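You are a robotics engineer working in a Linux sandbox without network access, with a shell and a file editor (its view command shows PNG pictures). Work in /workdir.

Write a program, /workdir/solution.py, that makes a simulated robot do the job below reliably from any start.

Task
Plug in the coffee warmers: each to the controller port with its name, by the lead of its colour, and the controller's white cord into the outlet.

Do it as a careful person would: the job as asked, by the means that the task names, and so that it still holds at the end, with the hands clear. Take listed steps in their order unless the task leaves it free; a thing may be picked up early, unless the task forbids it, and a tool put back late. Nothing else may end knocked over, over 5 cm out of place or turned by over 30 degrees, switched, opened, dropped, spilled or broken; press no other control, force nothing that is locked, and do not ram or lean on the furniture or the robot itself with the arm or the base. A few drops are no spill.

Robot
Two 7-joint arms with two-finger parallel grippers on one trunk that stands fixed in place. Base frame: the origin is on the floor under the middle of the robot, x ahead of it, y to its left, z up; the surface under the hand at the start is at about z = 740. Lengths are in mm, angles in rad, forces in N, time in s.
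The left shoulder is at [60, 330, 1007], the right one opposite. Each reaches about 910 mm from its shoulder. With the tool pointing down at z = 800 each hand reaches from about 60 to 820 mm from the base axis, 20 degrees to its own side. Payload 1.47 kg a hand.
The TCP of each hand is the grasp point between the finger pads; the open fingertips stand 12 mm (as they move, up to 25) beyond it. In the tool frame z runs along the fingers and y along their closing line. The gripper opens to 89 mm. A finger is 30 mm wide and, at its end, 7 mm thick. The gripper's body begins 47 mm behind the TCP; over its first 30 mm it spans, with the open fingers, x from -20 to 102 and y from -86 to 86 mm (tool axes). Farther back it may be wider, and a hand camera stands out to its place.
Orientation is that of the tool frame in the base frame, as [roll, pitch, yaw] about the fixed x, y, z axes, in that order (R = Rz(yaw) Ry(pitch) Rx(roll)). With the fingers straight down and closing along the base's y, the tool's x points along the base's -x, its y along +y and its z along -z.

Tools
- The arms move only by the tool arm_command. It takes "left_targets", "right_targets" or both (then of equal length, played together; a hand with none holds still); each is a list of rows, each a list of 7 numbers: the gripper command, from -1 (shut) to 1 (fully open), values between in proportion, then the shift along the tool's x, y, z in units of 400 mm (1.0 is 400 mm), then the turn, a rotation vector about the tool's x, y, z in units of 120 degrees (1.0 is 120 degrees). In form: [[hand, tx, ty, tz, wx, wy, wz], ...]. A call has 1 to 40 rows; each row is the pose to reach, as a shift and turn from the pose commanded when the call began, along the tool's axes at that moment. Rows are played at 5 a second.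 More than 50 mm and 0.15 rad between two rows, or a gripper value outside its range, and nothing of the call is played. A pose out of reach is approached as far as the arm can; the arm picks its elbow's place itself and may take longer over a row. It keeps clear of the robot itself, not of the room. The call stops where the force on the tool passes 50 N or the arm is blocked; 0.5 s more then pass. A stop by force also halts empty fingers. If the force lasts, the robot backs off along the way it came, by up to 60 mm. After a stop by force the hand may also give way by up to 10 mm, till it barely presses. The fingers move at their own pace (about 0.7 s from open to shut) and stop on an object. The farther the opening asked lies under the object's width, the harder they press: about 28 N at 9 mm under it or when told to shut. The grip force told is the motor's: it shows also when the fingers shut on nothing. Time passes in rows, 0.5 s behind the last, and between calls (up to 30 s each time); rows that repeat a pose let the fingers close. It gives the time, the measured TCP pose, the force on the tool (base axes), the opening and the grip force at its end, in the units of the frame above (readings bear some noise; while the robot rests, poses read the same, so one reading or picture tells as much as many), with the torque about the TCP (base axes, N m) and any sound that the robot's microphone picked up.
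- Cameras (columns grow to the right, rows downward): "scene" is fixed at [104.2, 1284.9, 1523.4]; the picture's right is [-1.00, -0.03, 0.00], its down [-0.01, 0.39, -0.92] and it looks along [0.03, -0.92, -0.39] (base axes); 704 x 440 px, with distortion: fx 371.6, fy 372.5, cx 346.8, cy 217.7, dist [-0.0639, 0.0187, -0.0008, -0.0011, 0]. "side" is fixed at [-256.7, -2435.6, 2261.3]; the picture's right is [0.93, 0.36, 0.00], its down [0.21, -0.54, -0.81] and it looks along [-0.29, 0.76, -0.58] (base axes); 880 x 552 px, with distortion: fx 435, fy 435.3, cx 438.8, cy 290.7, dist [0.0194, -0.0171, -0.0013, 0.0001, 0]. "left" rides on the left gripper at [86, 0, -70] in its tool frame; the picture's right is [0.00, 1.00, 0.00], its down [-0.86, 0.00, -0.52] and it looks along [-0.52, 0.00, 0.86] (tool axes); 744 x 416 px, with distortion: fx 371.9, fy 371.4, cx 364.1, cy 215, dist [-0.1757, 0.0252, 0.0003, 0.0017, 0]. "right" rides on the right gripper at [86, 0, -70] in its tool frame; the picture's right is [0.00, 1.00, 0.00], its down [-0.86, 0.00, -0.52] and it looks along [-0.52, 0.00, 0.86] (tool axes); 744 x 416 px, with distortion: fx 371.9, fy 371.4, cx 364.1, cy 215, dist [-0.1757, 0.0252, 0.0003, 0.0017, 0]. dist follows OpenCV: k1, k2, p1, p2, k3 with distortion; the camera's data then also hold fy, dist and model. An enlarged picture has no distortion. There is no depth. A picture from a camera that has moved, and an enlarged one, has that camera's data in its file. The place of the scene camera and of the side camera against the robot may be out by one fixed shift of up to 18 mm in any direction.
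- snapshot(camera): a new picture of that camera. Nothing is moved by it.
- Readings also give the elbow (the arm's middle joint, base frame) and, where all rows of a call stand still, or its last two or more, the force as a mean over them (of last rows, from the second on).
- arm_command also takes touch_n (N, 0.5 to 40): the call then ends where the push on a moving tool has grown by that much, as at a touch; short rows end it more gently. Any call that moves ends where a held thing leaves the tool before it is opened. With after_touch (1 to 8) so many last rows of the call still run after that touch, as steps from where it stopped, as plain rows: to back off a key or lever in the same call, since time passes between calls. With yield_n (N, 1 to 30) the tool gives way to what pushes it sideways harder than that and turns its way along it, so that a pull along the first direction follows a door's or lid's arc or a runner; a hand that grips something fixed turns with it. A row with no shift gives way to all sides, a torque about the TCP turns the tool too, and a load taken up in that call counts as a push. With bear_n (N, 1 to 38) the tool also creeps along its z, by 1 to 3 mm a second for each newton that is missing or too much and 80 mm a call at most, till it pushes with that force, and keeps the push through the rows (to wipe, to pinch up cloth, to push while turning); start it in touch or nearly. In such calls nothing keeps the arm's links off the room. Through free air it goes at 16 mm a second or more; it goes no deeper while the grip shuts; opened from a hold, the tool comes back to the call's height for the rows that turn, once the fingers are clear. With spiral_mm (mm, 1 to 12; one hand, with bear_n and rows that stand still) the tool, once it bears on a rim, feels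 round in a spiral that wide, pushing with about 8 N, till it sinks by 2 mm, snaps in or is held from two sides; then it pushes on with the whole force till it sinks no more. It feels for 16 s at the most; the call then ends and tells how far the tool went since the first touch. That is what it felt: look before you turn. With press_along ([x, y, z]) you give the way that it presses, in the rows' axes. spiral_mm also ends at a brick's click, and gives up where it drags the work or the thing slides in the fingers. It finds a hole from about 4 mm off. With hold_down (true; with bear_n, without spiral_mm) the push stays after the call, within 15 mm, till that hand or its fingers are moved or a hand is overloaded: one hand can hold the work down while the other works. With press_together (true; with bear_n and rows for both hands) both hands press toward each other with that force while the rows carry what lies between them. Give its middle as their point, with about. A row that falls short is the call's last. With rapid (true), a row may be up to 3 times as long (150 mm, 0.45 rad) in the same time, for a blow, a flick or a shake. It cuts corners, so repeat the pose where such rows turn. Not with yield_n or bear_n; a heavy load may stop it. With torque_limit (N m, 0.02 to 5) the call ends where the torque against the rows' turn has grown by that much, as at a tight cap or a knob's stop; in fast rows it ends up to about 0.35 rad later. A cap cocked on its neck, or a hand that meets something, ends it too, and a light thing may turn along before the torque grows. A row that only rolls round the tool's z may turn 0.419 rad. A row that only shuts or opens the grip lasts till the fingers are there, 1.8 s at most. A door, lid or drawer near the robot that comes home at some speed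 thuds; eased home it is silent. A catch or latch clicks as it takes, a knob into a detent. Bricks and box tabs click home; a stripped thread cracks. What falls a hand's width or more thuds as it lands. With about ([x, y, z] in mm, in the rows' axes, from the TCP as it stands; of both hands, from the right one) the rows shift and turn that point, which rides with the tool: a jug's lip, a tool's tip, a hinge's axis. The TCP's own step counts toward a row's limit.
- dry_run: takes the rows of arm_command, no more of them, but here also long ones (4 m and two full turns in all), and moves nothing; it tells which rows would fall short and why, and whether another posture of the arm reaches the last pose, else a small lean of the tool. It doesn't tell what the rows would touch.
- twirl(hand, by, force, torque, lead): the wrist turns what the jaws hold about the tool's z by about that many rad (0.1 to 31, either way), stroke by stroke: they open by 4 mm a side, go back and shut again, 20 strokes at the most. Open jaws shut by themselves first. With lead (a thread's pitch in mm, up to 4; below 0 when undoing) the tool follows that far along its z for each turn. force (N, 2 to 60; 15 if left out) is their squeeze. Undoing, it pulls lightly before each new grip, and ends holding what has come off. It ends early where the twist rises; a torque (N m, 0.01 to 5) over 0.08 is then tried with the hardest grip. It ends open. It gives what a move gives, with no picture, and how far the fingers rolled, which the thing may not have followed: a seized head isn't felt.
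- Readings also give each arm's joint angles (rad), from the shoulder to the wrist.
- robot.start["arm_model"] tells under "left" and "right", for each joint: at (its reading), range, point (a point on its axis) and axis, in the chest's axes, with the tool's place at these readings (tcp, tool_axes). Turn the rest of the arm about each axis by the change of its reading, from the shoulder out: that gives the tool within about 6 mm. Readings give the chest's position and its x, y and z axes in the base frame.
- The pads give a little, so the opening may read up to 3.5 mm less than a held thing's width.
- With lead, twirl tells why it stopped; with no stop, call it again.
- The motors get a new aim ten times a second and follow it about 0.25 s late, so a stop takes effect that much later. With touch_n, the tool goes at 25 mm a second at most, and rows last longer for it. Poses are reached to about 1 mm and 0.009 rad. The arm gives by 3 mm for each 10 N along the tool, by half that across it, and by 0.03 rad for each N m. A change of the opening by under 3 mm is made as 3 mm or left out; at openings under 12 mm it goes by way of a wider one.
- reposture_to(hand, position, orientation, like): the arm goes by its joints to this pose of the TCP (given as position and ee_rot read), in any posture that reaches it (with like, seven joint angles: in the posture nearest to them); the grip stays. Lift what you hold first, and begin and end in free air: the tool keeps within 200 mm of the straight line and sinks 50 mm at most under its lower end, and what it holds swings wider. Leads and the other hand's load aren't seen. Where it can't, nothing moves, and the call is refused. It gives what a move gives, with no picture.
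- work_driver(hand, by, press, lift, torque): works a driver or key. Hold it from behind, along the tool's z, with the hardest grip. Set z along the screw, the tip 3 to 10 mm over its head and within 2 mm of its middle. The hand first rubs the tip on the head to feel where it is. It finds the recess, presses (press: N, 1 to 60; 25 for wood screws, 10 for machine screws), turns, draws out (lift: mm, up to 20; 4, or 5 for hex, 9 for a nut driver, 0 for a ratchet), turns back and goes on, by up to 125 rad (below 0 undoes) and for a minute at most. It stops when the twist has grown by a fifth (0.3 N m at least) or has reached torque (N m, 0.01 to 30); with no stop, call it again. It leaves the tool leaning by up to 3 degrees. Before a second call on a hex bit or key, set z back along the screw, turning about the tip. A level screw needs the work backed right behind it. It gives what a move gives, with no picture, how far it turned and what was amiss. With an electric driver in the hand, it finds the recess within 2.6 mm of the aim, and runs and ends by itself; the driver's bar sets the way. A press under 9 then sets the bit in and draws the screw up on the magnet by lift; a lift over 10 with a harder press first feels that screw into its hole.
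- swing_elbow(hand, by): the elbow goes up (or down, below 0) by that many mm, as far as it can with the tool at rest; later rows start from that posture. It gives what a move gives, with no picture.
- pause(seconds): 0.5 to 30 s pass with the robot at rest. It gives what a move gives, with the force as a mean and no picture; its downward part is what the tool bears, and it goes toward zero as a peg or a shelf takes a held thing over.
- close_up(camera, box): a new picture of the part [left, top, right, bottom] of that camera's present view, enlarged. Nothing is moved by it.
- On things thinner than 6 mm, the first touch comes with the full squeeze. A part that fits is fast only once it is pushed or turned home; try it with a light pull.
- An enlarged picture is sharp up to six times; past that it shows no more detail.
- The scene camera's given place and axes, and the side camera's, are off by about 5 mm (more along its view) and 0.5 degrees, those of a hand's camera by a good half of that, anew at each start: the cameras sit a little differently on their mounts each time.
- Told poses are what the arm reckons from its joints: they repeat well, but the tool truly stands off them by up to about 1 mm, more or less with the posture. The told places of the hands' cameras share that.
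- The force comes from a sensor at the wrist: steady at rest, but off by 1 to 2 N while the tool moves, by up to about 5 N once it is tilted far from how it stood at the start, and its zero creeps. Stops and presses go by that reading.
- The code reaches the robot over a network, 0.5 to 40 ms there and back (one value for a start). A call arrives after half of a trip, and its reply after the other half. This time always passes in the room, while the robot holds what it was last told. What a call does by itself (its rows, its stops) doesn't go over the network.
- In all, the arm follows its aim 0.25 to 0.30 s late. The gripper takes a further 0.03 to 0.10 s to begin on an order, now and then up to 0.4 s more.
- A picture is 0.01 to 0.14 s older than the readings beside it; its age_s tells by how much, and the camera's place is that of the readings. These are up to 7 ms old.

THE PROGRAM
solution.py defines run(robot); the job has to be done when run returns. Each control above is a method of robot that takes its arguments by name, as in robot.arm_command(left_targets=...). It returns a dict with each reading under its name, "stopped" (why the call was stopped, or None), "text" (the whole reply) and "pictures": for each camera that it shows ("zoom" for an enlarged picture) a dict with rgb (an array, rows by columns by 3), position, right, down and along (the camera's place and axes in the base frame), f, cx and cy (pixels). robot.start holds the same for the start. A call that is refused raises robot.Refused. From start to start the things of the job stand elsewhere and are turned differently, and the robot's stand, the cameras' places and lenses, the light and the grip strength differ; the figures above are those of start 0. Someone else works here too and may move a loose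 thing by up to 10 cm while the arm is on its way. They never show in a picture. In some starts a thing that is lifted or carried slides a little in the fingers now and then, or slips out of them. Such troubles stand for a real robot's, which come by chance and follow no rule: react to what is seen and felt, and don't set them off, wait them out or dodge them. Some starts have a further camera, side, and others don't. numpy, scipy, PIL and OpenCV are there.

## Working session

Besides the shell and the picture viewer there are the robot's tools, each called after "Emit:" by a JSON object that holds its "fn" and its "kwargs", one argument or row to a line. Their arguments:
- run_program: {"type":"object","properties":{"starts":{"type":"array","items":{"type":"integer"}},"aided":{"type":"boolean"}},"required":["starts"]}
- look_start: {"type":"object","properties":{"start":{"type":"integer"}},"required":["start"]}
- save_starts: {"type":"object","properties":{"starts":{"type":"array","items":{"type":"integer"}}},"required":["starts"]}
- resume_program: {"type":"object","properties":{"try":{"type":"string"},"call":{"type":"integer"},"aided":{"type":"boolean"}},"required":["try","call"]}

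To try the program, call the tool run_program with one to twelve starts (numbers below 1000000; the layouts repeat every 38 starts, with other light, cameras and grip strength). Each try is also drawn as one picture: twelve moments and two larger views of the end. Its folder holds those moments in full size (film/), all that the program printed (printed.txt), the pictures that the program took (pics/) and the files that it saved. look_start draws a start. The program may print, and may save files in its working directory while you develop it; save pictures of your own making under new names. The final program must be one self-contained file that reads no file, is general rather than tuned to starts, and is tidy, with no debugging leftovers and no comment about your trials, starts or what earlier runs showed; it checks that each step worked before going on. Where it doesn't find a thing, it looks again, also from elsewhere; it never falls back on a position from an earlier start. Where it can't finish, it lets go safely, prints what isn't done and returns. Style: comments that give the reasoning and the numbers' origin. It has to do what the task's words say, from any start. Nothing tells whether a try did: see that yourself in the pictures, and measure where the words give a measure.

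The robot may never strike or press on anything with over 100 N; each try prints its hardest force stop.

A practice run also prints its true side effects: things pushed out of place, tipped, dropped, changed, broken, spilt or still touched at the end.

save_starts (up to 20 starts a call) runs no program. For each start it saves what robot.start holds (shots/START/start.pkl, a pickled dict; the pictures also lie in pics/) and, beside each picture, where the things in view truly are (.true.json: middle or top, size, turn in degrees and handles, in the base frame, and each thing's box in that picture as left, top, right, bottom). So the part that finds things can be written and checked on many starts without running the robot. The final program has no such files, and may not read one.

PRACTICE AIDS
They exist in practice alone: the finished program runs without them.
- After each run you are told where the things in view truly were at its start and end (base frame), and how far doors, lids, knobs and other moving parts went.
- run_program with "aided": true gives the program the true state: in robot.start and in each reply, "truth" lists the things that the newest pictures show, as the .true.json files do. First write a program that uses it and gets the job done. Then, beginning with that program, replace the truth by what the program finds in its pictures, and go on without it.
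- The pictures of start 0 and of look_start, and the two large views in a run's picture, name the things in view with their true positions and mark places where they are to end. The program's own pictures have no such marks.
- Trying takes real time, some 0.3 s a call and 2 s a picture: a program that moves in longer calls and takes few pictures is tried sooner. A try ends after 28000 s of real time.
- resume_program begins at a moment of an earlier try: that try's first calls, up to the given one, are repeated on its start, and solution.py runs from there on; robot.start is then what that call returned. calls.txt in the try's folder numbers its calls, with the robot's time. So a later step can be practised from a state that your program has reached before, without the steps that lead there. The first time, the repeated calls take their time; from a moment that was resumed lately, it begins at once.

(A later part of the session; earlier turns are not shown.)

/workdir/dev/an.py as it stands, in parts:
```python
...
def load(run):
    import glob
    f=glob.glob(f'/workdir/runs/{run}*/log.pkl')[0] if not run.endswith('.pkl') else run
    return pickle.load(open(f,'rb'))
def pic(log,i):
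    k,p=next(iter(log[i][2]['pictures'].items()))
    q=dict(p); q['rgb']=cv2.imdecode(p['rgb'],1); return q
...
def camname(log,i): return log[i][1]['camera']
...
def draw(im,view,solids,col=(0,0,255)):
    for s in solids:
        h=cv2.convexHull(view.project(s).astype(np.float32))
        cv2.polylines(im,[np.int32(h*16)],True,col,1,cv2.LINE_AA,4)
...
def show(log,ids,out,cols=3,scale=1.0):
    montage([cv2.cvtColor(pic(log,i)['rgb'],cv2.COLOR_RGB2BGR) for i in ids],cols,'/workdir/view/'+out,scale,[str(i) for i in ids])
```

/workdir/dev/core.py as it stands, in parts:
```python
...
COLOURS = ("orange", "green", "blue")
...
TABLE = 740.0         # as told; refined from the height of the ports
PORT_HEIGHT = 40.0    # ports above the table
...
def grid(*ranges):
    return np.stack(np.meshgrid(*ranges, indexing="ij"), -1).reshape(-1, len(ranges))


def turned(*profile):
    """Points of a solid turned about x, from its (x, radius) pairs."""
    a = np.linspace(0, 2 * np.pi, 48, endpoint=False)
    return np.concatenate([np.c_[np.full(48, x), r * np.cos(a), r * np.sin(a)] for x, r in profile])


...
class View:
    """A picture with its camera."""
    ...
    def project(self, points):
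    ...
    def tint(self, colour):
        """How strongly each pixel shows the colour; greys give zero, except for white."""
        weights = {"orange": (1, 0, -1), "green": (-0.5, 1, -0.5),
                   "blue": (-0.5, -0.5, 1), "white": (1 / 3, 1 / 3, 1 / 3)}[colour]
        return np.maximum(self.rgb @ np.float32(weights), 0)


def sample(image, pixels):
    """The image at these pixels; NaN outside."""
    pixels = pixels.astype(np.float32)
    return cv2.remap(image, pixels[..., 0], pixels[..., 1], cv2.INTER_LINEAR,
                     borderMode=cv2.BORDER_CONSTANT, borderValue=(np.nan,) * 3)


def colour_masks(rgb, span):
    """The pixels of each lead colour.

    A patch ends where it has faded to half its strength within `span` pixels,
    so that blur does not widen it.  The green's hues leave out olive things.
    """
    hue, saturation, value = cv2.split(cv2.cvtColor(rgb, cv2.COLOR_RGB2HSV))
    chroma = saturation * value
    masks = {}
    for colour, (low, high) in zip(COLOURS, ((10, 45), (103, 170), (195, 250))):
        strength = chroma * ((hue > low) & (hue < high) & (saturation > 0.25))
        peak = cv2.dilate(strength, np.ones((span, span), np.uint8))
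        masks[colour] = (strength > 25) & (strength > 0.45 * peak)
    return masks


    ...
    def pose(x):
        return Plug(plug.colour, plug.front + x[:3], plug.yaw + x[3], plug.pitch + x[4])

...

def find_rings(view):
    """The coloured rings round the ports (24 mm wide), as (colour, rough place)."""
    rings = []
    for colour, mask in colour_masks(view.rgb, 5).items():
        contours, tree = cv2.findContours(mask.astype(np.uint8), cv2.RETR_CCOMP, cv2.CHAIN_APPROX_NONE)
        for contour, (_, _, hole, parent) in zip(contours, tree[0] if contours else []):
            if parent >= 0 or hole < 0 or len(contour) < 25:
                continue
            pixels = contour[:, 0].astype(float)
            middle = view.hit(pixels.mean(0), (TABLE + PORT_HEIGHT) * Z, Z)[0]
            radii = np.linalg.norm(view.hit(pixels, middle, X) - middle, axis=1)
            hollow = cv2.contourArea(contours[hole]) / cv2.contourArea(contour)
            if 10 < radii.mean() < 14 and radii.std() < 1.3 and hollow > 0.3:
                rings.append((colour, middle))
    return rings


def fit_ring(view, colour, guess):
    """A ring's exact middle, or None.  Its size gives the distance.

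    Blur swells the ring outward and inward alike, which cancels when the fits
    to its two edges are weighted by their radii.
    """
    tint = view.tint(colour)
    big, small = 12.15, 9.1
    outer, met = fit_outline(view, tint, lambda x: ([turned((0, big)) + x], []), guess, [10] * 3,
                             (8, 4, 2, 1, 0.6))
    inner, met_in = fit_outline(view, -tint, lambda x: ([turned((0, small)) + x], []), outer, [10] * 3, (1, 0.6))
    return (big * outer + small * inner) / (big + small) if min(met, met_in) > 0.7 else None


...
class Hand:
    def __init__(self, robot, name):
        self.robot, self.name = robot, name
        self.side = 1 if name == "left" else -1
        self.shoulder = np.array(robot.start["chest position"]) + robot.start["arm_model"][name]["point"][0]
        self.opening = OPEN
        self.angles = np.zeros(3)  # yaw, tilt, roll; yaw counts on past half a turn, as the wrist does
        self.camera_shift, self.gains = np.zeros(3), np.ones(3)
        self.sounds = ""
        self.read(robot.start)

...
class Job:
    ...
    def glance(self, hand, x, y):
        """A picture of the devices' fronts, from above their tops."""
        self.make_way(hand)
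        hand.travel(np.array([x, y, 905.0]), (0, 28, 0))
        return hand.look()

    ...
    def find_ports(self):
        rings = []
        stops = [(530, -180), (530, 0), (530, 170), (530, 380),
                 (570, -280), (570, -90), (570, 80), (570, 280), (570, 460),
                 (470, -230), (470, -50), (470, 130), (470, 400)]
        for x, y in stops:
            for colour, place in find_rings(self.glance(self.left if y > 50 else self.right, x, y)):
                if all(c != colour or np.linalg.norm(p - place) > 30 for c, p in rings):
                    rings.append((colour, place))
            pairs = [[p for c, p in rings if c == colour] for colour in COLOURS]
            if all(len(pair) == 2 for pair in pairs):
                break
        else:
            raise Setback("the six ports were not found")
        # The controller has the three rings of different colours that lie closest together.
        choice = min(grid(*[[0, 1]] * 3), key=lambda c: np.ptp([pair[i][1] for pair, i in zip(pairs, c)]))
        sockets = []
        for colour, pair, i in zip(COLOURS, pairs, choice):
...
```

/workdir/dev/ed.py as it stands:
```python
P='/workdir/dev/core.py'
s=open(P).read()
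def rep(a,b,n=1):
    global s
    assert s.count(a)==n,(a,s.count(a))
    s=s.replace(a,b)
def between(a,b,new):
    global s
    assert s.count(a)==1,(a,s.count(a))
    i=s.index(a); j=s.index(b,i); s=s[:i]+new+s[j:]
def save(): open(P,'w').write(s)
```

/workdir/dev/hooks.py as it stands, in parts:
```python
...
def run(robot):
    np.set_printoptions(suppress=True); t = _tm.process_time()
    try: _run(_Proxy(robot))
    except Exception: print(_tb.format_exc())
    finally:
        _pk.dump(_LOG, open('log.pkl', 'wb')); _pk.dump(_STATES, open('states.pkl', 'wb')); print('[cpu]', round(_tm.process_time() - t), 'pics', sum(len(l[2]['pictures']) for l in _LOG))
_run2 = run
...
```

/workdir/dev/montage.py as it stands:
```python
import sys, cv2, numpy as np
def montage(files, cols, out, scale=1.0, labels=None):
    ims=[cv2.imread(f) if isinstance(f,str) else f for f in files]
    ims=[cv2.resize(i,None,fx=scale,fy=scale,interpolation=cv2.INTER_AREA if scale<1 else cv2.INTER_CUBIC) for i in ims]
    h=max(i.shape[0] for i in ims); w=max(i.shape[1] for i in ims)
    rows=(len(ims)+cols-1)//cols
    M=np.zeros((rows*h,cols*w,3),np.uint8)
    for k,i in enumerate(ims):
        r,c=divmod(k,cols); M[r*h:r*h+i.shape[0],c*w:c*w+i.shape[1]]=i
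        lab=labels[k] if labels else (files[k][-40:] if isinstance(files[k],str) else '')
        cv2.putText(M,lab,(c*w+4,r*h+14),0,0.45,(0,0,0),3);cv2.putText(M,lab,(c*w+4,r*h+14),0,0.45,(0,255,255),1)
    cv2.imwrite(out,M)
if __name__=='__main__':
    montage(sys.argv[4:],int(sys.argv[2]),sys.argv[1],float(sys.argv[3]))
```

```bash
cd /workdir && head -60 runs/016_start77/trace.txt; head -120 runs/016_start77/calls.txt | cut -c1-160
```

```text
setback: the six ports were not found
[cal] [4.  1.3 0.4] [ 2.7  2.3 -1.9] row [650.1 178.1 740.6] 0.17 call 125
[sockets] oc[650.7 -77.4 780.6] ow[649.4 365.8 780.7] gc[651.   58.4 780.3] gw[649.3 525.5 780.6] bc[650.5  -9.6 780.4] bw[649.5 205.8 780.7]
[call 125]
      rank orange gap 158 y -34 yaw -90 [0.0, 1.0, 4.0, 0.0] 
      rank green gap 286 y -152 yaw -95 [0.0, 1.0, 0.0, 0.0] 
      rank blue gap 116 y -54 yaw -89 [0.0, 1.0, 1.0, 0.0] 
    [lying 130] [ 363.9 -172.7  746. ] yaw -96.4 pitch -0.7 met 0.92 err [-0.7 -1.4  0.2] tilt 90
the controller's REGULAR port: green plug at [ 364. -173.], heading -96
    [lying 134] [ 365.5 -173.2  746. ] yaw -96.5 pitch -1.7 met 0.96 err [-0.5  0.2  0.4] tilt 90
    [lying 134] [ 365.5 -173.2  745.9] yaw -96.5 pitch -2.3 met 0.99 err [-0.5  0.2  0.5] tilt 90
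    [touch 139] -0.4 angles [-96.5   0.    0. ]
    [lay_down 142]
    [lying 152] [389.8 -85.6 746.4] yaw 10.4 pitch 2.5 met 0.96 err [-0.5  0.6 -1.3] tilt 90
setback: injected turn
[call 152]
      rank orange gap 158 y -35 yaw -90 [0.0, 1.0, 4.0, 0.0] 
      rank green gap 284 y -90 yaw 12 [0.0, 1.0, 0.0, 0.0] 
      rank blue gap 116 y -55 yaw -90 [0.0, 1.0, 0.0, 0.0] 
    [lying 156] [389.3 -86.1 745.7] yaw 10.4 pitch -0.2 met 0.93 err [-1.1  0.3 -1.2] tilt 90
the controller's REGULAR port: green plug at [389. -86.], heading 10
    [lying 160] [390.8 -86.4 746.2] yaw 10.3 pitch -1.5 met 0.99 err [ 0.3 -0.3 -0.4] tilt 90
    [lying 160] [390.7 -86.4 746.2] yaw 10.3 pitch -1.7 met 0.99 err [ 0.2 -0.2 -0.3] tilt 90
    [touch 168] -0.1 angles [10.3  0.  -0. ]
    [behind 174] [0.4 0.2 0.9 0. ] strength 0.41 err [0.5 0.5 0.2] tilt 90
    held at [-23.1   0.2  18.9] pitch 0.0
    push 1.7/-1 1.8/2 2.4/3 3.2/5 4.3/7 5.6/9 6.8/9 7.8/9 9.6/9*(-0.0,0.6) 9.6/13 9.6/18 9.7/21 9.6/6 9.6/2 9.5/1
    [behind 194] [ 2.4 -0.2  0.6 -0.5] strength 0.44 err [-0.5  0.1  1. ] tilt 90
    standoff the controller's REGULAR port 0.2
[call 194]
      rank orange gap 158 y -35 yaw -90 [0.0, 1.0, 4.0, 0.0] 
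      rank blue gap 116 y -54 yaw -89 [0.0, 1.0, 0.0, 0.0] 
    [lying 199] [534.9 -76.6 746.5] yaw -91.2 pitch 1.5 met 0.96 err [-0.1  0.2  0.1] tilt 90
the controller's HOT WATER port: blue plug at [535. -77.], heading -91
    [lying 203] [535.9 -75.9 746.6] yaw -90.8 pitch -1.9 met 0.96 err [-0.8  1.1  1.1] tilt 90
    [lying 203] [535.9 -76.  746.7] yaw -90.8 pitch -0.8 met 0.94 err [-0.8  1.1  0.9] tilt 90
    [touch 211] 0.1 angles [-90.8   0.    0. ]
    [behind 217] [2.2 0.4 0.1 1.5] strength 0.42 err [ 1.8  0.1 -0.2] tilt 90
    held at [-24.3   0.4  19.2] pitch 1.5
    push 1.5/-0 3.4/1 4.4/3 5.3/5 5.9/7 7.0/9 8.9/9 10.5/9*(0.1,-0.2) 11.0/13 10.8/19 10.7/20 10.8/24 10.6/7 10.6/3 10.7/1
    [behind 239] [ 2.2 -0.2  0.6 -1.6] strength 0.47 err [-1.2  0.2  1.4] tilt 89
    standoff the controller's HOT WATER port 0.4
[call 239]
      rank orange gap 158 y -35 yaw -90 [0.0, 1.0, 0.0, 0.0] 
    [lying 244] [492.5 -56.4 746.1] yaw -90.6 pitch -0.9 met 0.93 err [-1.3 -0.3  0.3] tilt 90
the controller's DECAF port: orange plug at [493. -56.], heading -91
    [lying 248] [493.3 -56.  746.7] yaw -91.0 pitch -1.9 met 0.96 err [-1.7  0.5  1.2] tilt 90
    [lying 248] [493.3 -56.  746.8] yaw -91.0 pitch -2.0 met 0.96 err [-1.8  0.5  1.3] tilt 90
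    [touch 255] -0.1 angles [-91.   0.   0.]
    [behind 261] [ 2.2  0.1 -0.1  1.4] strength 0.46 err [ 1.6 -0.6 -0.3] tilt 90
    held at [-23.5   0.1  19.1] pitch 1.4
    push 3.7/-2 3.9/4 4.2/6 5.5/9 6.2/10 6.7/13 9.2/11 10.7/13*(-0.7,-0.1) 10.7/16 10.7/21 10.6/5 10.5/2 10.5/2
    [behind 279] [ 1.9 -0.6  0.7 -1.6] strength 0.51 err [-1.3 -0.1  1.7] tilt 89
    standoff the controller's DECAF port 0.6
[call 279]
      rank green gap 218 y 437 yaw -136 [0.0, 1.0, 0.0, 0.0] 
      rank blue gap 108 y 557 yaw -112 [0.0, 1.0, 0.0, 0.0] 
    [lying 286] [534.9 533.3 747. ] yaw -107.3 pitch 0.2 met 0.27 err [13.5  2.7  0.9] tilt 90
    [lying 287] [416.6 421.8 747. ] yaw -133.2 pitch 0.2 met 0.30 err [7.3 0.6 0.9] tilt 90
      rank green gap 221 y 434 yaw 57 [0.0, 1.0, 0.0, 0.0] 
1 4.1 s reposture_to
2 5.1 s arm_command
3 5.1 s snapshot
4 9.7 s reposture_to
5 10.7 s arm_command
6 10.7 s snapshot
7 12.1 s reposture_to
8 13.1 s arm_command
9 14.5 s reposture_to
10 15.7 s arm_command
11 15.8 s snapshot
12 17.0 s arm_command
13 18.7 s reposture_to
14 19.9 s arm_command
15 19.9 s snapshot
16 21.2 s arm_command
17 23.4 s reposture_to
18 24.4 s arm_command
19 26.4 s reposture_to
20 27.4 s arm_command
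21 27.4 s snapshot
22 28.6 s arm_command
23 30.8 s reposture_to
24 32.8 s arm_command
25 32.8 s snapshot
26 33.8 s arm_command
27 35.6 s reposture_to
28 36.6 s arm_command
29 38.6 s reposture_to
30 39.8 s arm_command
31 39.8 s snapshot
32 41.1 s arm_command
33 42.7 s reposture_to
34 43.9 s arm_command
35 43.9 s snapshot
36 45.1 s arm_command
37 47.2 s reposture_to
38 48.2 s arm_command
39 50.2 s reposture_to
40 51.4 s arm_command
41 51.5 s snapshot
42 52.7 s arm_command
43 54.4 s reposture_to
44 55.6 s arm_command
45 55.6 s snapshot
46 56.9 s arm_command
47 58.9 s reposture_to
48 60.9 s arm_command
49 61.0 s snapshot
50 62.2 s arm_command
51 64.1 s reposture_to
52 65.1 s arm_command
53 66.8 s reposture_to
54 68.0 s arm_command
55 68.0 s snapshot
56 69.2 s arm_command
57 71.0 s reposture_to
58 72.2 s arm_command
59 72.2 s snapshot
60 73.4 s arm_command
61 75.4 s reposture_to
62 76.4 s arm_command
63 78.1 s reposture_to
64 79.3 s arm_command
65 79.3 s snapshot
66 80.4 s arm_command
67 82.0 s reposture_to
68 83.1 s arm_command
69 83.2 s snapshot
70 84.2 s arm_command
71 85.7 s reposture_to
72 86.7 s arm_command
73 86.7 s snapshot
74 88.1 s reposture_to
75 89.1 s arm_command
76 89.1 s snapshot
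77 90.7 s reposture_to
78 91.7 s arm_command
79 93.1 s reposture_to
80 94.3 s arm_command
81 94.3 s snapshot
82 95.5 s arm_command
83 97.3 s reposture_to
84 98.5 s arm_command
85 98.5 s snapshot
86 99.7 s arm_command
87 102.0 s reposture_to
88 103.0 s arm_command
89 104.9 s reposture_to
90 106.1 s arm_command
91 106.2 s snapshot
92 107.4 s arm_command
93 109.5 s reposture_to
94 111.5 s arm_command
95 111.6 s snapshot
96 112.8 s arm_command
97 114.6 s reposture_to
98 115.6 s arm_command
99 117.6 s reposture_to
100 118.8 s arm_command
101 118.8 s snapshot
102 120.0 s arm_command
103 121.7 s reposture_to
104 122.9 s arm_command
105 122.9 s snapshot
106 124.1 s arm_command
107 126.2 s reposture_to
108 127.2 s arm_command
109 129.1 s reposture_to
110 130.7 s arm_command
111 130.7 s close_up
112 132.6 s arm_command
113 132.6 s close_up
114 134.4 s arm_command
115 134.5 s close_up
116 136.1 s arm_command
117 138.0 s reposture_to
118 139.0 s arm_command
119 142.1 s reposture_to
120 143.7 s arm_command
```

```bash
cd /workdir && cat > dev/t1.py <<'E'
from an import *
L=load('016_start77')
show(L,[11,15,21,25,111,122,125,283],'a.png',2,1.0)
for i in [11,15,21,25,111,122,125,283]: print(i,L[i][0],L[i][1])
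E
dev/py dev/t1.py
```

```text
Traceback (most recent call last):
  File "/workdir/dev/t1.py", line 3, in <module>
    show(L,[11,15,21,25,111,122,125,283],'a.png',2,1.0)
    ~~~~^^^^^^^^^^^^^^^^^^^^^^^^^^^^^^^^^^^^^^^^^^^^^^^
  File "/workdir/dev/an.py", line 29, in show
    montage([cv2.cvtColor(pic(log,i)['rgb'],cv2.COLOR_RGB2BGR) for i in ids],cols,'/workdir/view/'+out,scale,[str(i) for i in ids])
                          ~~~^^^^^^^
  File "/workdir/dev/an.py", line 12, in pic
    k,p=next(iter(log[i][2]['pictures'].items()))
        ~~~~^^^^^^^^^^^^^^^^^^^^^^^^^^^^^^^^^^^^^
StopIteration
```

View /workdir/view/a.png

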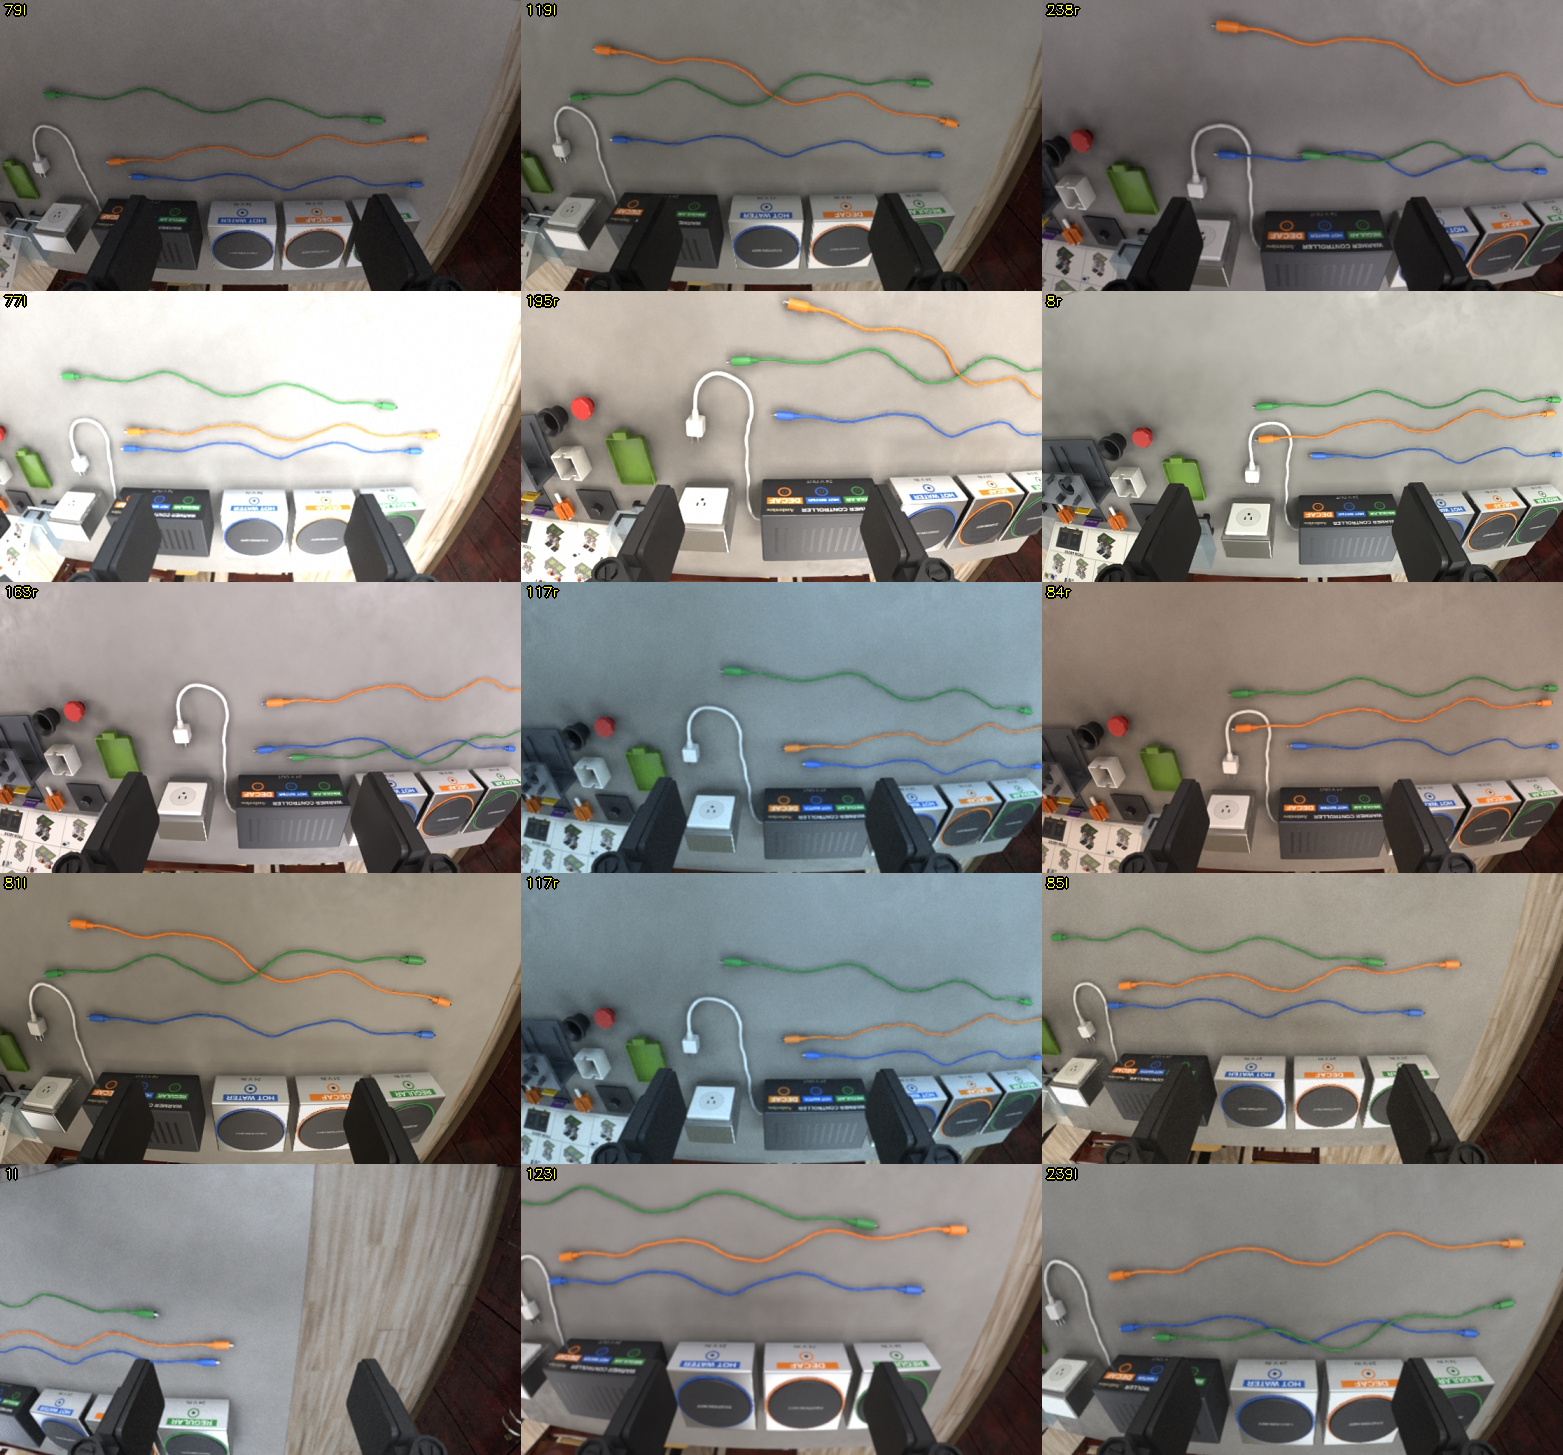

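```bash
cd /workdir && cat > dev/t1.py <<'E'
from an import *
L=load('016_start77')
ids=[i for i,l in enumerate(L) if l[2]['pictures'] and i>0]
print(ids)
show(L,[11,15,21,25,111,113,125,285],'a.png',2,1.0)
for i in [11,15,21,25,111,113,125,285]: print(i,L[i][0],L[i][1])
E
dev/py dev/t1.py
```

```text
[3, 6, 11, 15, 21, 25, 31, 35, 41, 45, 49, 55, 59, 65, 69, 73, 76, 81, 85, 91, 95, 101, 105, 111, 113, 115, 121, 123, 125, 129, 130, 133, 134, 151, 152, 155, 156, 159, 160, 174, 194, 198, 199, 202, 203, 217, 239, 243, 244, 247, 248, 261, 279, 285, 286, 287, 290, 291, 294, 295, 311, 312]
11 snapshot {'camera': 'right'}
15 snapshot {'camera': 'right'}
21 snapshot {'camera': 'left'}
25 snapshot {'camera': 'left'}
111 close_up {'camera': 'left', 'box': [311, 299, 410, 398]}
113 close_up {'camera': 'left', 'box': [311, 302, 411, 401]}
125 close_up {'camera': 'right', 'box': [310, 296, 409, 395]}
285 snapshot {'camera': 'left'}
```

View /workdir/view/a.png

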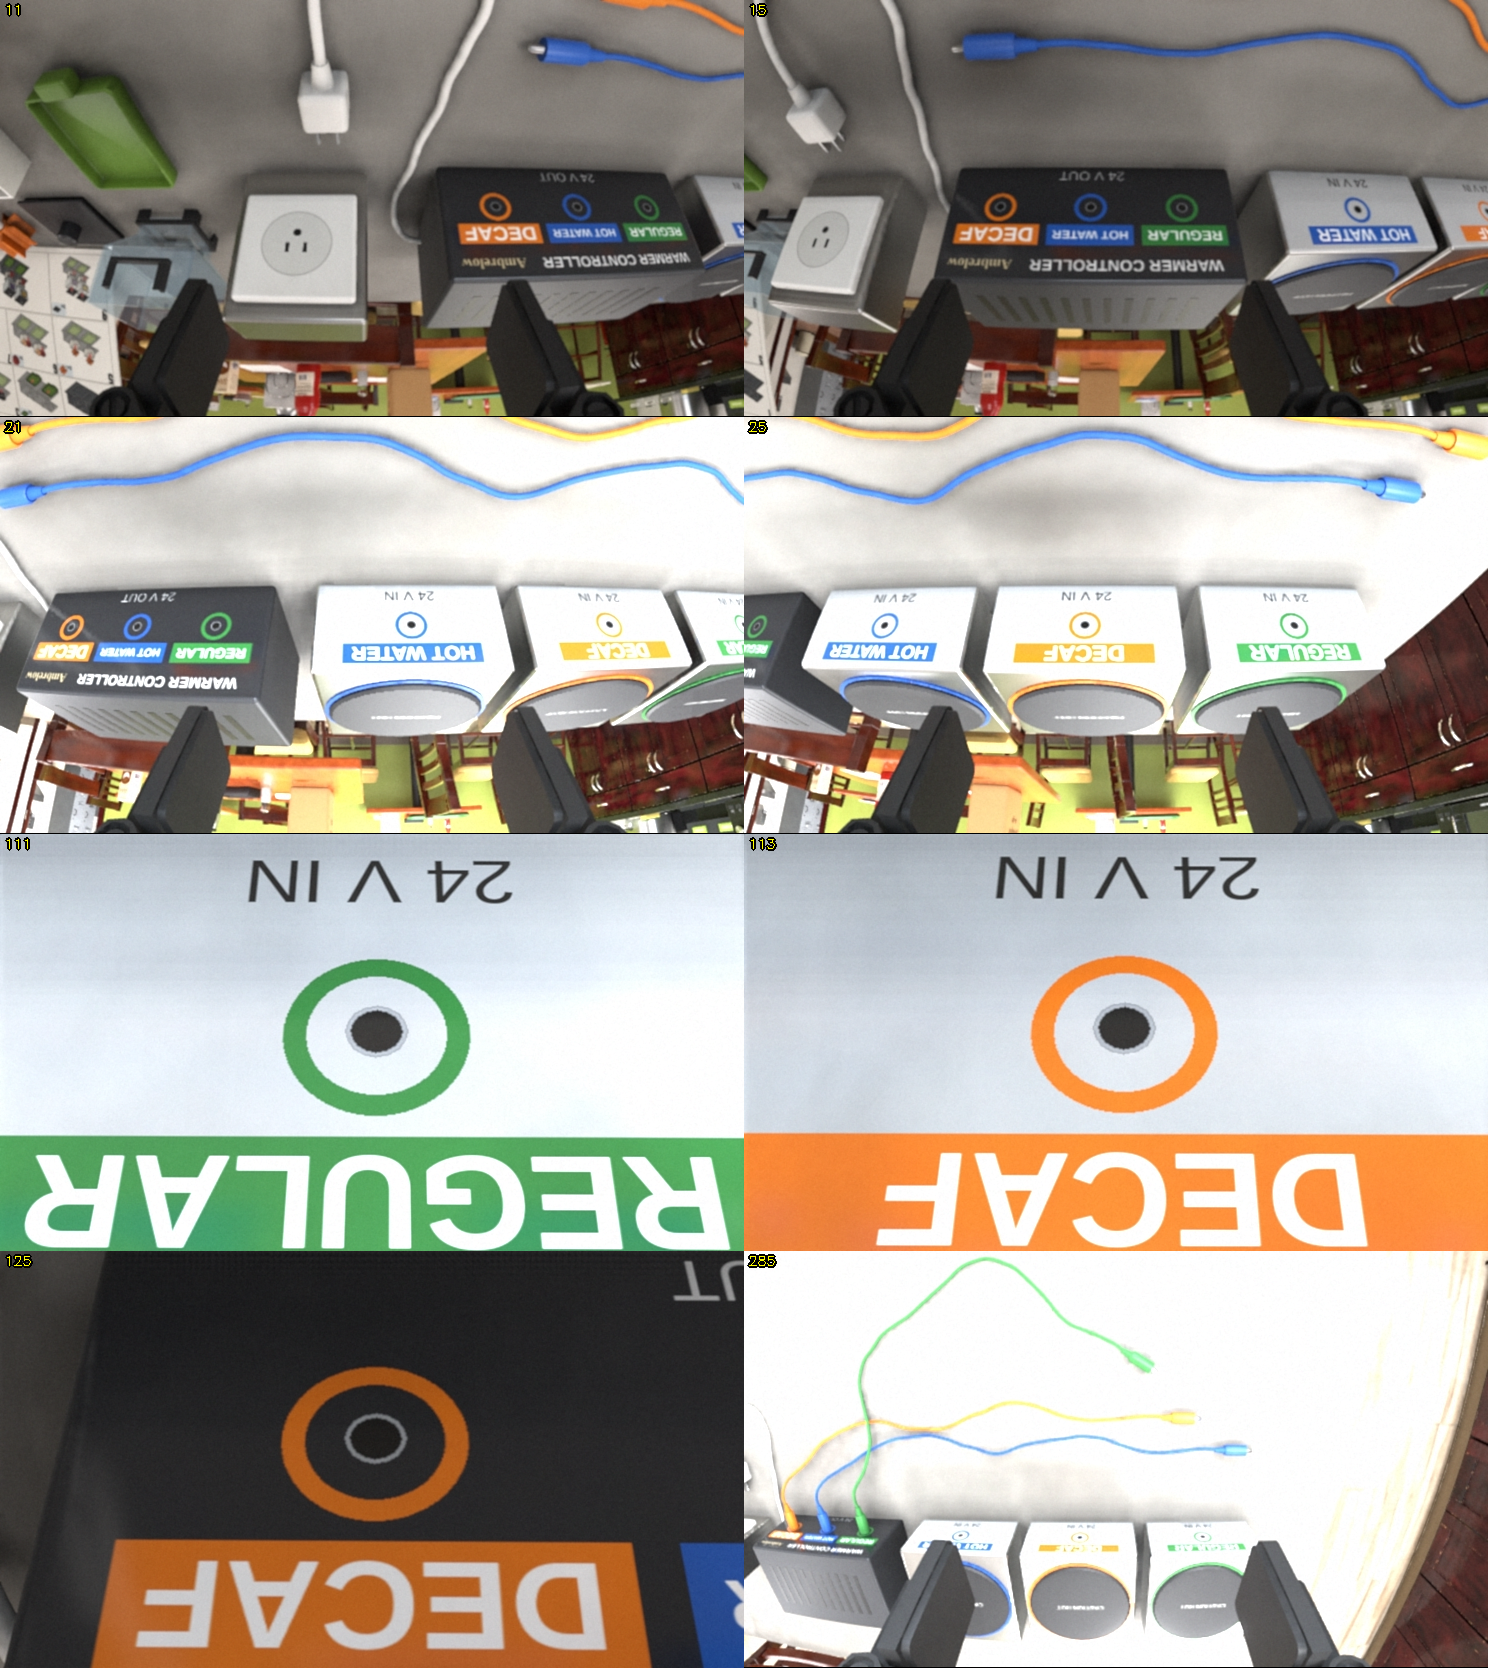

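```bash
cd /workdir && cat dev/ed.py && cp dev/core.py dev/core_016.py && cat > dev/t2.py <<'E'
from an import *
import glob,time
def degrade(rgb,gain=1,blur=0,noise=0,seed=0):
    a=rgb.astype(np.float32)
    if blur: a=cv2.GaussianBlur(a,(0,0),blur)
    a=a*gain
    if noise: a=a+np.random.default_rng(seed).normal(size=a.shape)*noise
    return np.clip(a,0,255).astype(np.uint8)
def ring_scores(view):
    places = np.append(view.eye[:2], TABLE + PORT_HEIGHT) + grid(np.arange(100, 400, 2), np.arange(-200, 200, 2), [0])
    pixels = view.project(places[:, None] + turned((0, 10.6), (0, 6), (0, 15))[::3])
    out=[]
    for colour in COLOURS:
        on, off = np.split(np.nan_to_num(sample(view.tint(colour), pixels)), [16], axis=1)
        out.append((np.percentile(on, 15, axis=1) - np.percentile(off, 80, axis=1), on.mean(1)))
    return places,np.array(out)
if __name__=='__main__':
  for cond in (dict(),dict(gain=1.8),dict(gain=0.6,noise=3),dict(blur=1.2),dict(gain=1.8,blur=1.2)):
    T=[];F=[]
    for f in sorted(glob.glob('/workdir/runs/01[456]*/log.pkl')):
        L=pickle.load(open(f,'rb')); S=pickle.load(open(f.replace('log.pkl','states.pkl'),'rb')); k0=min(S); st=S[k0]
        socks=[(s[0],np.array(s[2])) for s in st['sockets']]
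        ids=[i for i in range(7,min(k0,30)) if L[i][0]=='snapshot']
        for i in ids:
            n=camname(L,i); P,R=pose(L,i,n)
            if abs(P[2]-905)>5: continue
            p=pic(L,i); 
            g=cond.get('gain',1)
            if g>1: g=max(1,g*140/np.median(p['rgb'][:60,250:500]))
            p['rgb']=degrade(p['rgb'],**{**cond,'gain':g})
            v=View(p,R@np.array(st['hands'][n]['camera_shift']),st['hands'][n]['gains'])
            t=time.time(); places,o=ring_scores(v); t=time.time()-t
            sc=o[:,0]/(o[:,1]+20)
            far=np.ones(len(places),bool)
            for c,q in socks:
                near=np.linalg.norm(places-q,axis=1)<8; far&=~near
                if abs(q[1]-P[1])<110:
                    j=COLOURS.index(c); b=np.argmax(np.where(near,sc[j],-9))
                    T.append((sc[j,b],o[j,0,b],np.linalg.norm(places[b]-q),np.delete(o[:,0,b],j).max()/o[j,0,b],f.split('/')[-2],i,c))
            F.append((sc[:,far].max(),o[:,0][:,far].max(),f.split('/')[-2],i))
    a=np.array([t[:4] for t in T]); print(cond,len(T),'time',round(t,2))
    print(' true score',np.percentile(a[:,0],[0,2,10,50]),'abs',np.percentile(a[:,1],[0,2,10,50]),'err',a[:,2].max(),'other colour',a[:,3].max(),[t[4:] for t in sorted(T)[:3]])
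    print(' false',[(round(float(x[0]),2),round(float(x[1]))) +x[2:] for x in sorted(F)[::-1][:3]])
E
dev/py dev/t2.py
```

```text
P='/workdir/dev/core.py'
s=open(P).read()
def rep(a,b,n=1):
    global s
    assert s.count(a)==n,(a,s.count(a))
    s=s.replace(a,b)
def between(a,b,new):
    global s
    assert s.count(a)==1,(a,s.count(a))
    i=s.index(a); j=s.index(b,i); s=s[:i]+new+s[j:]
def save(): open(P,'w').write(s)
{} 97 time 0.2
 true score [0.52 0.55 0.59 0.67] abs [27.77 30.18 36.24 65.67] err 6.189725675751353 other colour 0.15967638790607452 [('014_start7', 25, 'green'), ('014_start11', 25, 'green'), ('015_start41', 11, 'blue')]
 false [(0.38, 41, '014_start10', 15), (0.32, 22, '014_start11', 15), (0.26, 12, '014_start11', 11)]
{'gain': 1.8} 97 time 0.17
 true score [0.52 0.59 0.62 0.72] abs [53.97 57.37 68.19 99.91] err 6.189725675751353 other colour 0.7388065457344055 [('015_start39', 21, 'blue'), ('016_start43', 15, 'blue'), ('015_start41', 11, 'blue')]
 false [(0.47, 70, '014_start10', 15), (0.34, 25, '014_start11', 11), (0.22, 20, '014_start11', 15)]
{'gain': 0.6, 'noise': 3} 97 time 0.19
 true score [0.32 0.34 0.42 0.54] abs [12.49 14.36 18.72 37.18] err 6.189725675751353 other colour 0.13837645947933197 [('014_start7', 25, 'green'), ('014_start11', 25, 'green'), ('014_start6', 25, 'green')]
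 false [(0.31, 22, '014_start10', 15), (0.18, 8, '014_start11', 15), (0.15, 6, '014_start11', 11)]
{'blur': 1.2} 97 time 0.2
 true score [0.44 0.46 0.51 0.59] abs [21.03 25.04 27.78 50.69] err 6.189725675751353 other colour 0.17668122053146362 [('014_start7', 25, 'green'), ('014_start6', 15, 'blue'), ('014_start11', 25, 'green')]
 false [(0.25, 24, '014_start10', 15), (0.23, 15, '014_start11', 15), (0.21, 9, '014_start11', 11)]
{'gain': 1.8, 'blur': 1.2} 97 time 0.18
 true score [0.32 0.4  0.52 0.64] abs [15.38 36.68 45.16 69.05] err 6.189725675751353 other colour 1.3724907636642456 [('014_start5', 15, 'blue'), ('015_start39', 21, 'blue'), ('016_start43', 15, 'blue')]
 false [(0.36, 31, '014_start11', 15), (0.28, 42, '014_start10', 15), (0.28, 19, '014_start11', 11)]
```

```bash
cd /workdir && cat > dev/t3.py <<'E'
from t2 import *
ims=[]
for run,i in (('014_start10',15),('014_start11',15),('014_start11',11),('014_start7',25)):
    L=load(run); S=pickle.load(open(f'/workdir/runs/{run}/states.pkl','rb')); st=S[min(S)]
    socks=[(s[0],np.array(s[2])) for s in st['sockets']]
    n=camname(L,i); P,R=pose(L,i,n); v=View(pic(L,i),R@np.array(st['hands'][n]['camera_shift']),st['hands'][n]['gains'])
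    places,o=ring_scores(v); sc=o[:,0]/(o[:,1]+20)
    for c,q in socks: sc[:,np.linalg.norm(places-q,axis=1)<8]=0
    j,b=np.unravel_index(sc.argmax(),sc.shape); print(run,i,COLOURS[j],places[b],sc[j,b],[ (c,q) for c,q in socks if np.linalg.norm(q-places[b])<100])
    im=bgr(v); draw(im,v,[turned((0,10.6))+places[b]]); ims.append(im)
montage(ims,2,'/workdir/view/a.png',1.0,['']*4)
E
dev/py dev/t3.py
```

```text
014_start10 15 orange [ 692.78 -173.55  780.  ] 0.38430715 [('orange', array([ 699.16, -178.78,  778.77])), ('blue', array([ 699.53, -109.25,  779.38]))]
014_start11 15 blue [644.75 150.32 780.  ] 0.32438067 [('blue', array([650.62, 156.05, 780.14]))]
014_start11 11 green [644.52   2.33 780.  ] 0.26012868 [('green', array([650.32,   7.96, 779.31])), ('blue', array([649.49, -59.93, 779.25]))]
014_start7 25 orange [514.08 499.23 780.  ] 0.0 []
```

View /workdir/view/a.png

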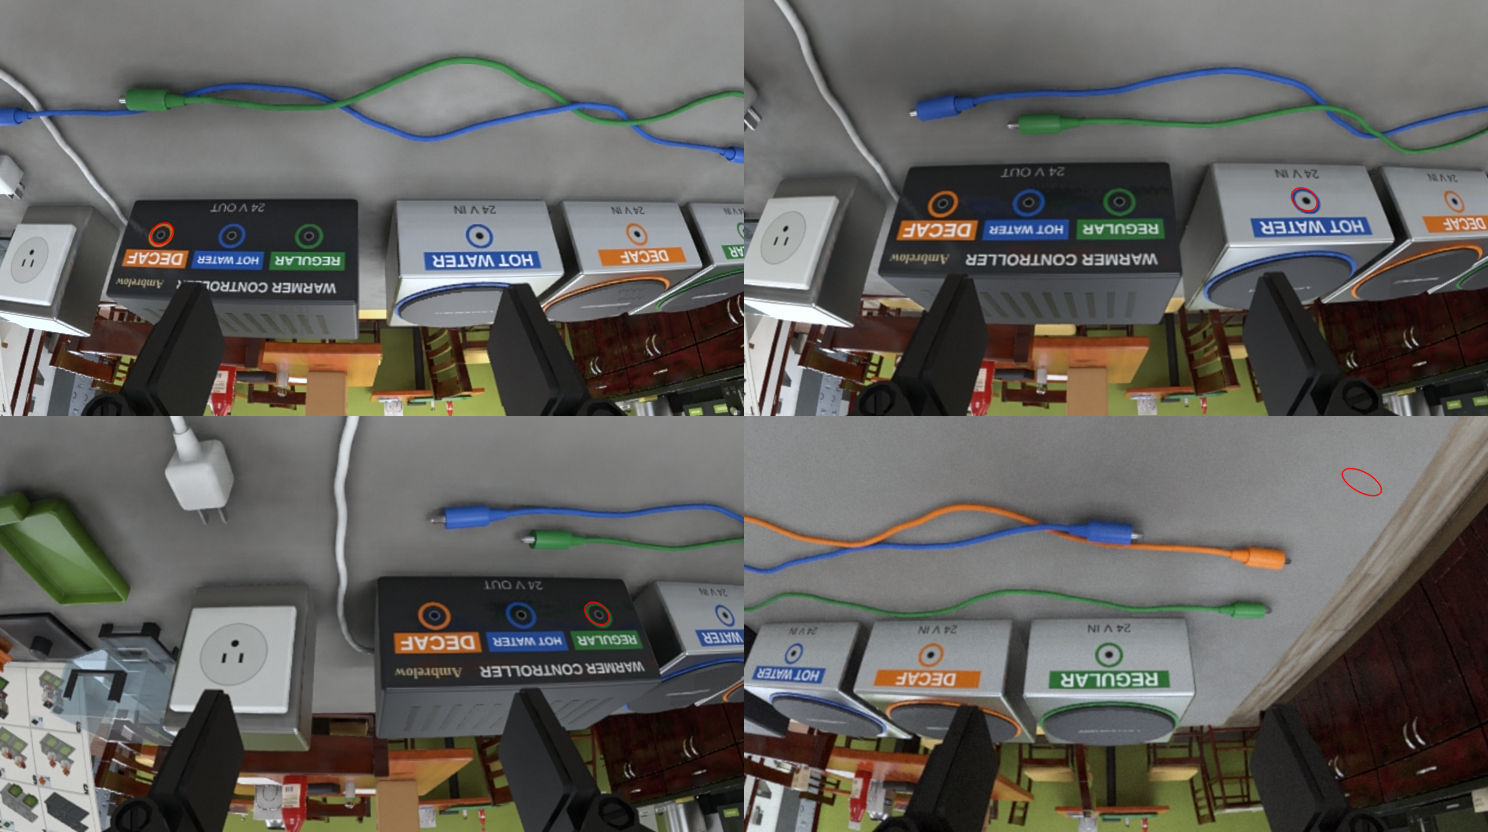

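```bash
cd /workdir && cat > dev/e1.py <<'E'
from ed import *
between('def find_rings(view):','def fit_ring(','''def find_rings(view):
    """Likely places of the coloured rings round the ports, as (score, colour, place).

    Every place at the ports' height is tried: a circle 21 mm across has to be
    coloured nearly all round, and those just inside and outside it far less so.
    A ring scores about 0.6, anything else about 0.
    """
    places = np.append(view.eye[:2], TABLE + PORT_HEIGHT) + grid(np.arange(100, 400, 2), np.arange(-200, 200, 2), [0])
    pixels = view.project(places[:, None] + turned((0, 10.6), (0, 6), (0, 15))[::3])
    found = []
    for colour in COLOURS:
        on, off = np.split(np.nan_to_num(sample(view.tint(colour), pixels)), [16], axis=1)
        scores = (np.percentile(on, 15, axis=1) - np.percentile(off, 80, axis=1)) / (on.mean(1) + 20)
        found += [(scores[i], colour, places[i]) for i in np.flatnonzero(scores > 0.3)]
    return found


''')
rep('''        rings = []
        stops =''','''        sightings = []
        stops =''')
rep('''            for colour, place in find_rings(self.glance(self.left if y > 50 else self.right, x, y)):
                if all(c != colour or np.linalg.norm(p - place) > 30 for c, p in rings):
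                    rings.append((colour, place))
''','''            sightings += find_rings(self.glance(self.left if y > 50 else self.right, x, y))
            rings = []
            for _, colour, place in sorted(sightings, key=lambda sighting: -sighting[0]):
                if all(np.linalg.norm(p - place) > 30 for _, p in rings):
                    rings.append((colour, place))
''')
rep('''    so that blur does not widen it.  The green's hues leave out olive things.
''','''    so that blur does not widen it.  The green's hues leave out olive things.
    Too bright a picture turns orange to yellow and blue to cyan.
''')
rep('((10, 45), (103, 170), (195, 250))','((10, 64), (103, 170), (178, 250))')
save()
E
dev/py dev/e1.py; sed -n 56,90p runs/016_start77/trace.txt | cut -c1-170
cat > dev/t1.py <<'E'
from an import *
L=load('016_start77')
show(L,[286,287,290,291,295,311,312],'a.png',2,1.0)
E
dev/py dev/t1.py
```

```text
      rank green gap 218 y 437 yaw -136 [0.0, 1.0, 0.0, 0.0] 
      rank blue gap 108 y 557 yaw -112 [0.0, 1.0, 0.0, 0.0] 
    [lying 286] [534.9 533.3 747. ] yaw -107.3 pitch 0.2 met 0.27 err [13.5  2.7  0.9] tilt 90
    [lying 287] [416.6 421.8 747. ] yaw -133.2 pitch 0.2 met 0.30 err [7.3 0.6 0.9] tilt 90
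      rank green gap 221 y 434 yaw 57 [0.0, 1.0, 0.0, 0.0] 
      rank blue gap 107 y 555 yaw 88 [0.0, 1.0, 0.0, 0.0] 
    [lying 291] [542.1 577.9 747.5] yaw 88.6 pitch -1.1 met 0.93 err [ 0.1 -0.7  1.9] tilt 90
the warmer's HOT WATER port: blue plug at [542. 578.], heading 89
    [lying 295] [541.8 577.  746.7] yaw 89.4 pitch -1.8 met 0.96 err [-0.8 -0.7  1.2] tilt 90
    [lying 295] [541.8 576.9 746.7] yaw 89.4 pitch -2.5 met 0.98 err [-0.8 -0.7  1.3] tilt 90
    [touch 300] -0.4 angles [89.4  0.  -0. ]
    [lay_down 303]
    [lying 312] [500.2 487.8 747. ] yaw -119.6 pitch -0.2 met 0.26 err [  2.8   0.4 -11.9] tilt 90
Traceback (most recent call last):
  File "solution.py", line 1372, in run
    try: _run(_Proxy(robot))
         ~~~~^^^^^^^^^^^^^^^
  File "solution.py", line 1275, in run
    Job(robot).run()
    ~~~~~~~~~~~~~~^^
  File "solution.py", line 1257, in run
    self.fill()
    ~~~~~~~~~^^
  File "solution.py", line 1407, in _fill2
    _fill(s)
    ~~~~~^^^
  File "solution.py", line 1243, in fill
    if not self.attempt(self.work_on, sockets):
           ~~~~~~~~~~~~^^^^^^^^^^^^^^^^^^^^^^^
  File "solution.py", line 1226, in attempt
    step(*arguments)
    ~~~~^^^^^^^^^^^^
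  File "solution.py", line 1368, in _work
    print(f'[call {_BASE[0] + len(_LOG)-1}]'); return _wo(s, k)
                                                      ~~~^^^^^^
```

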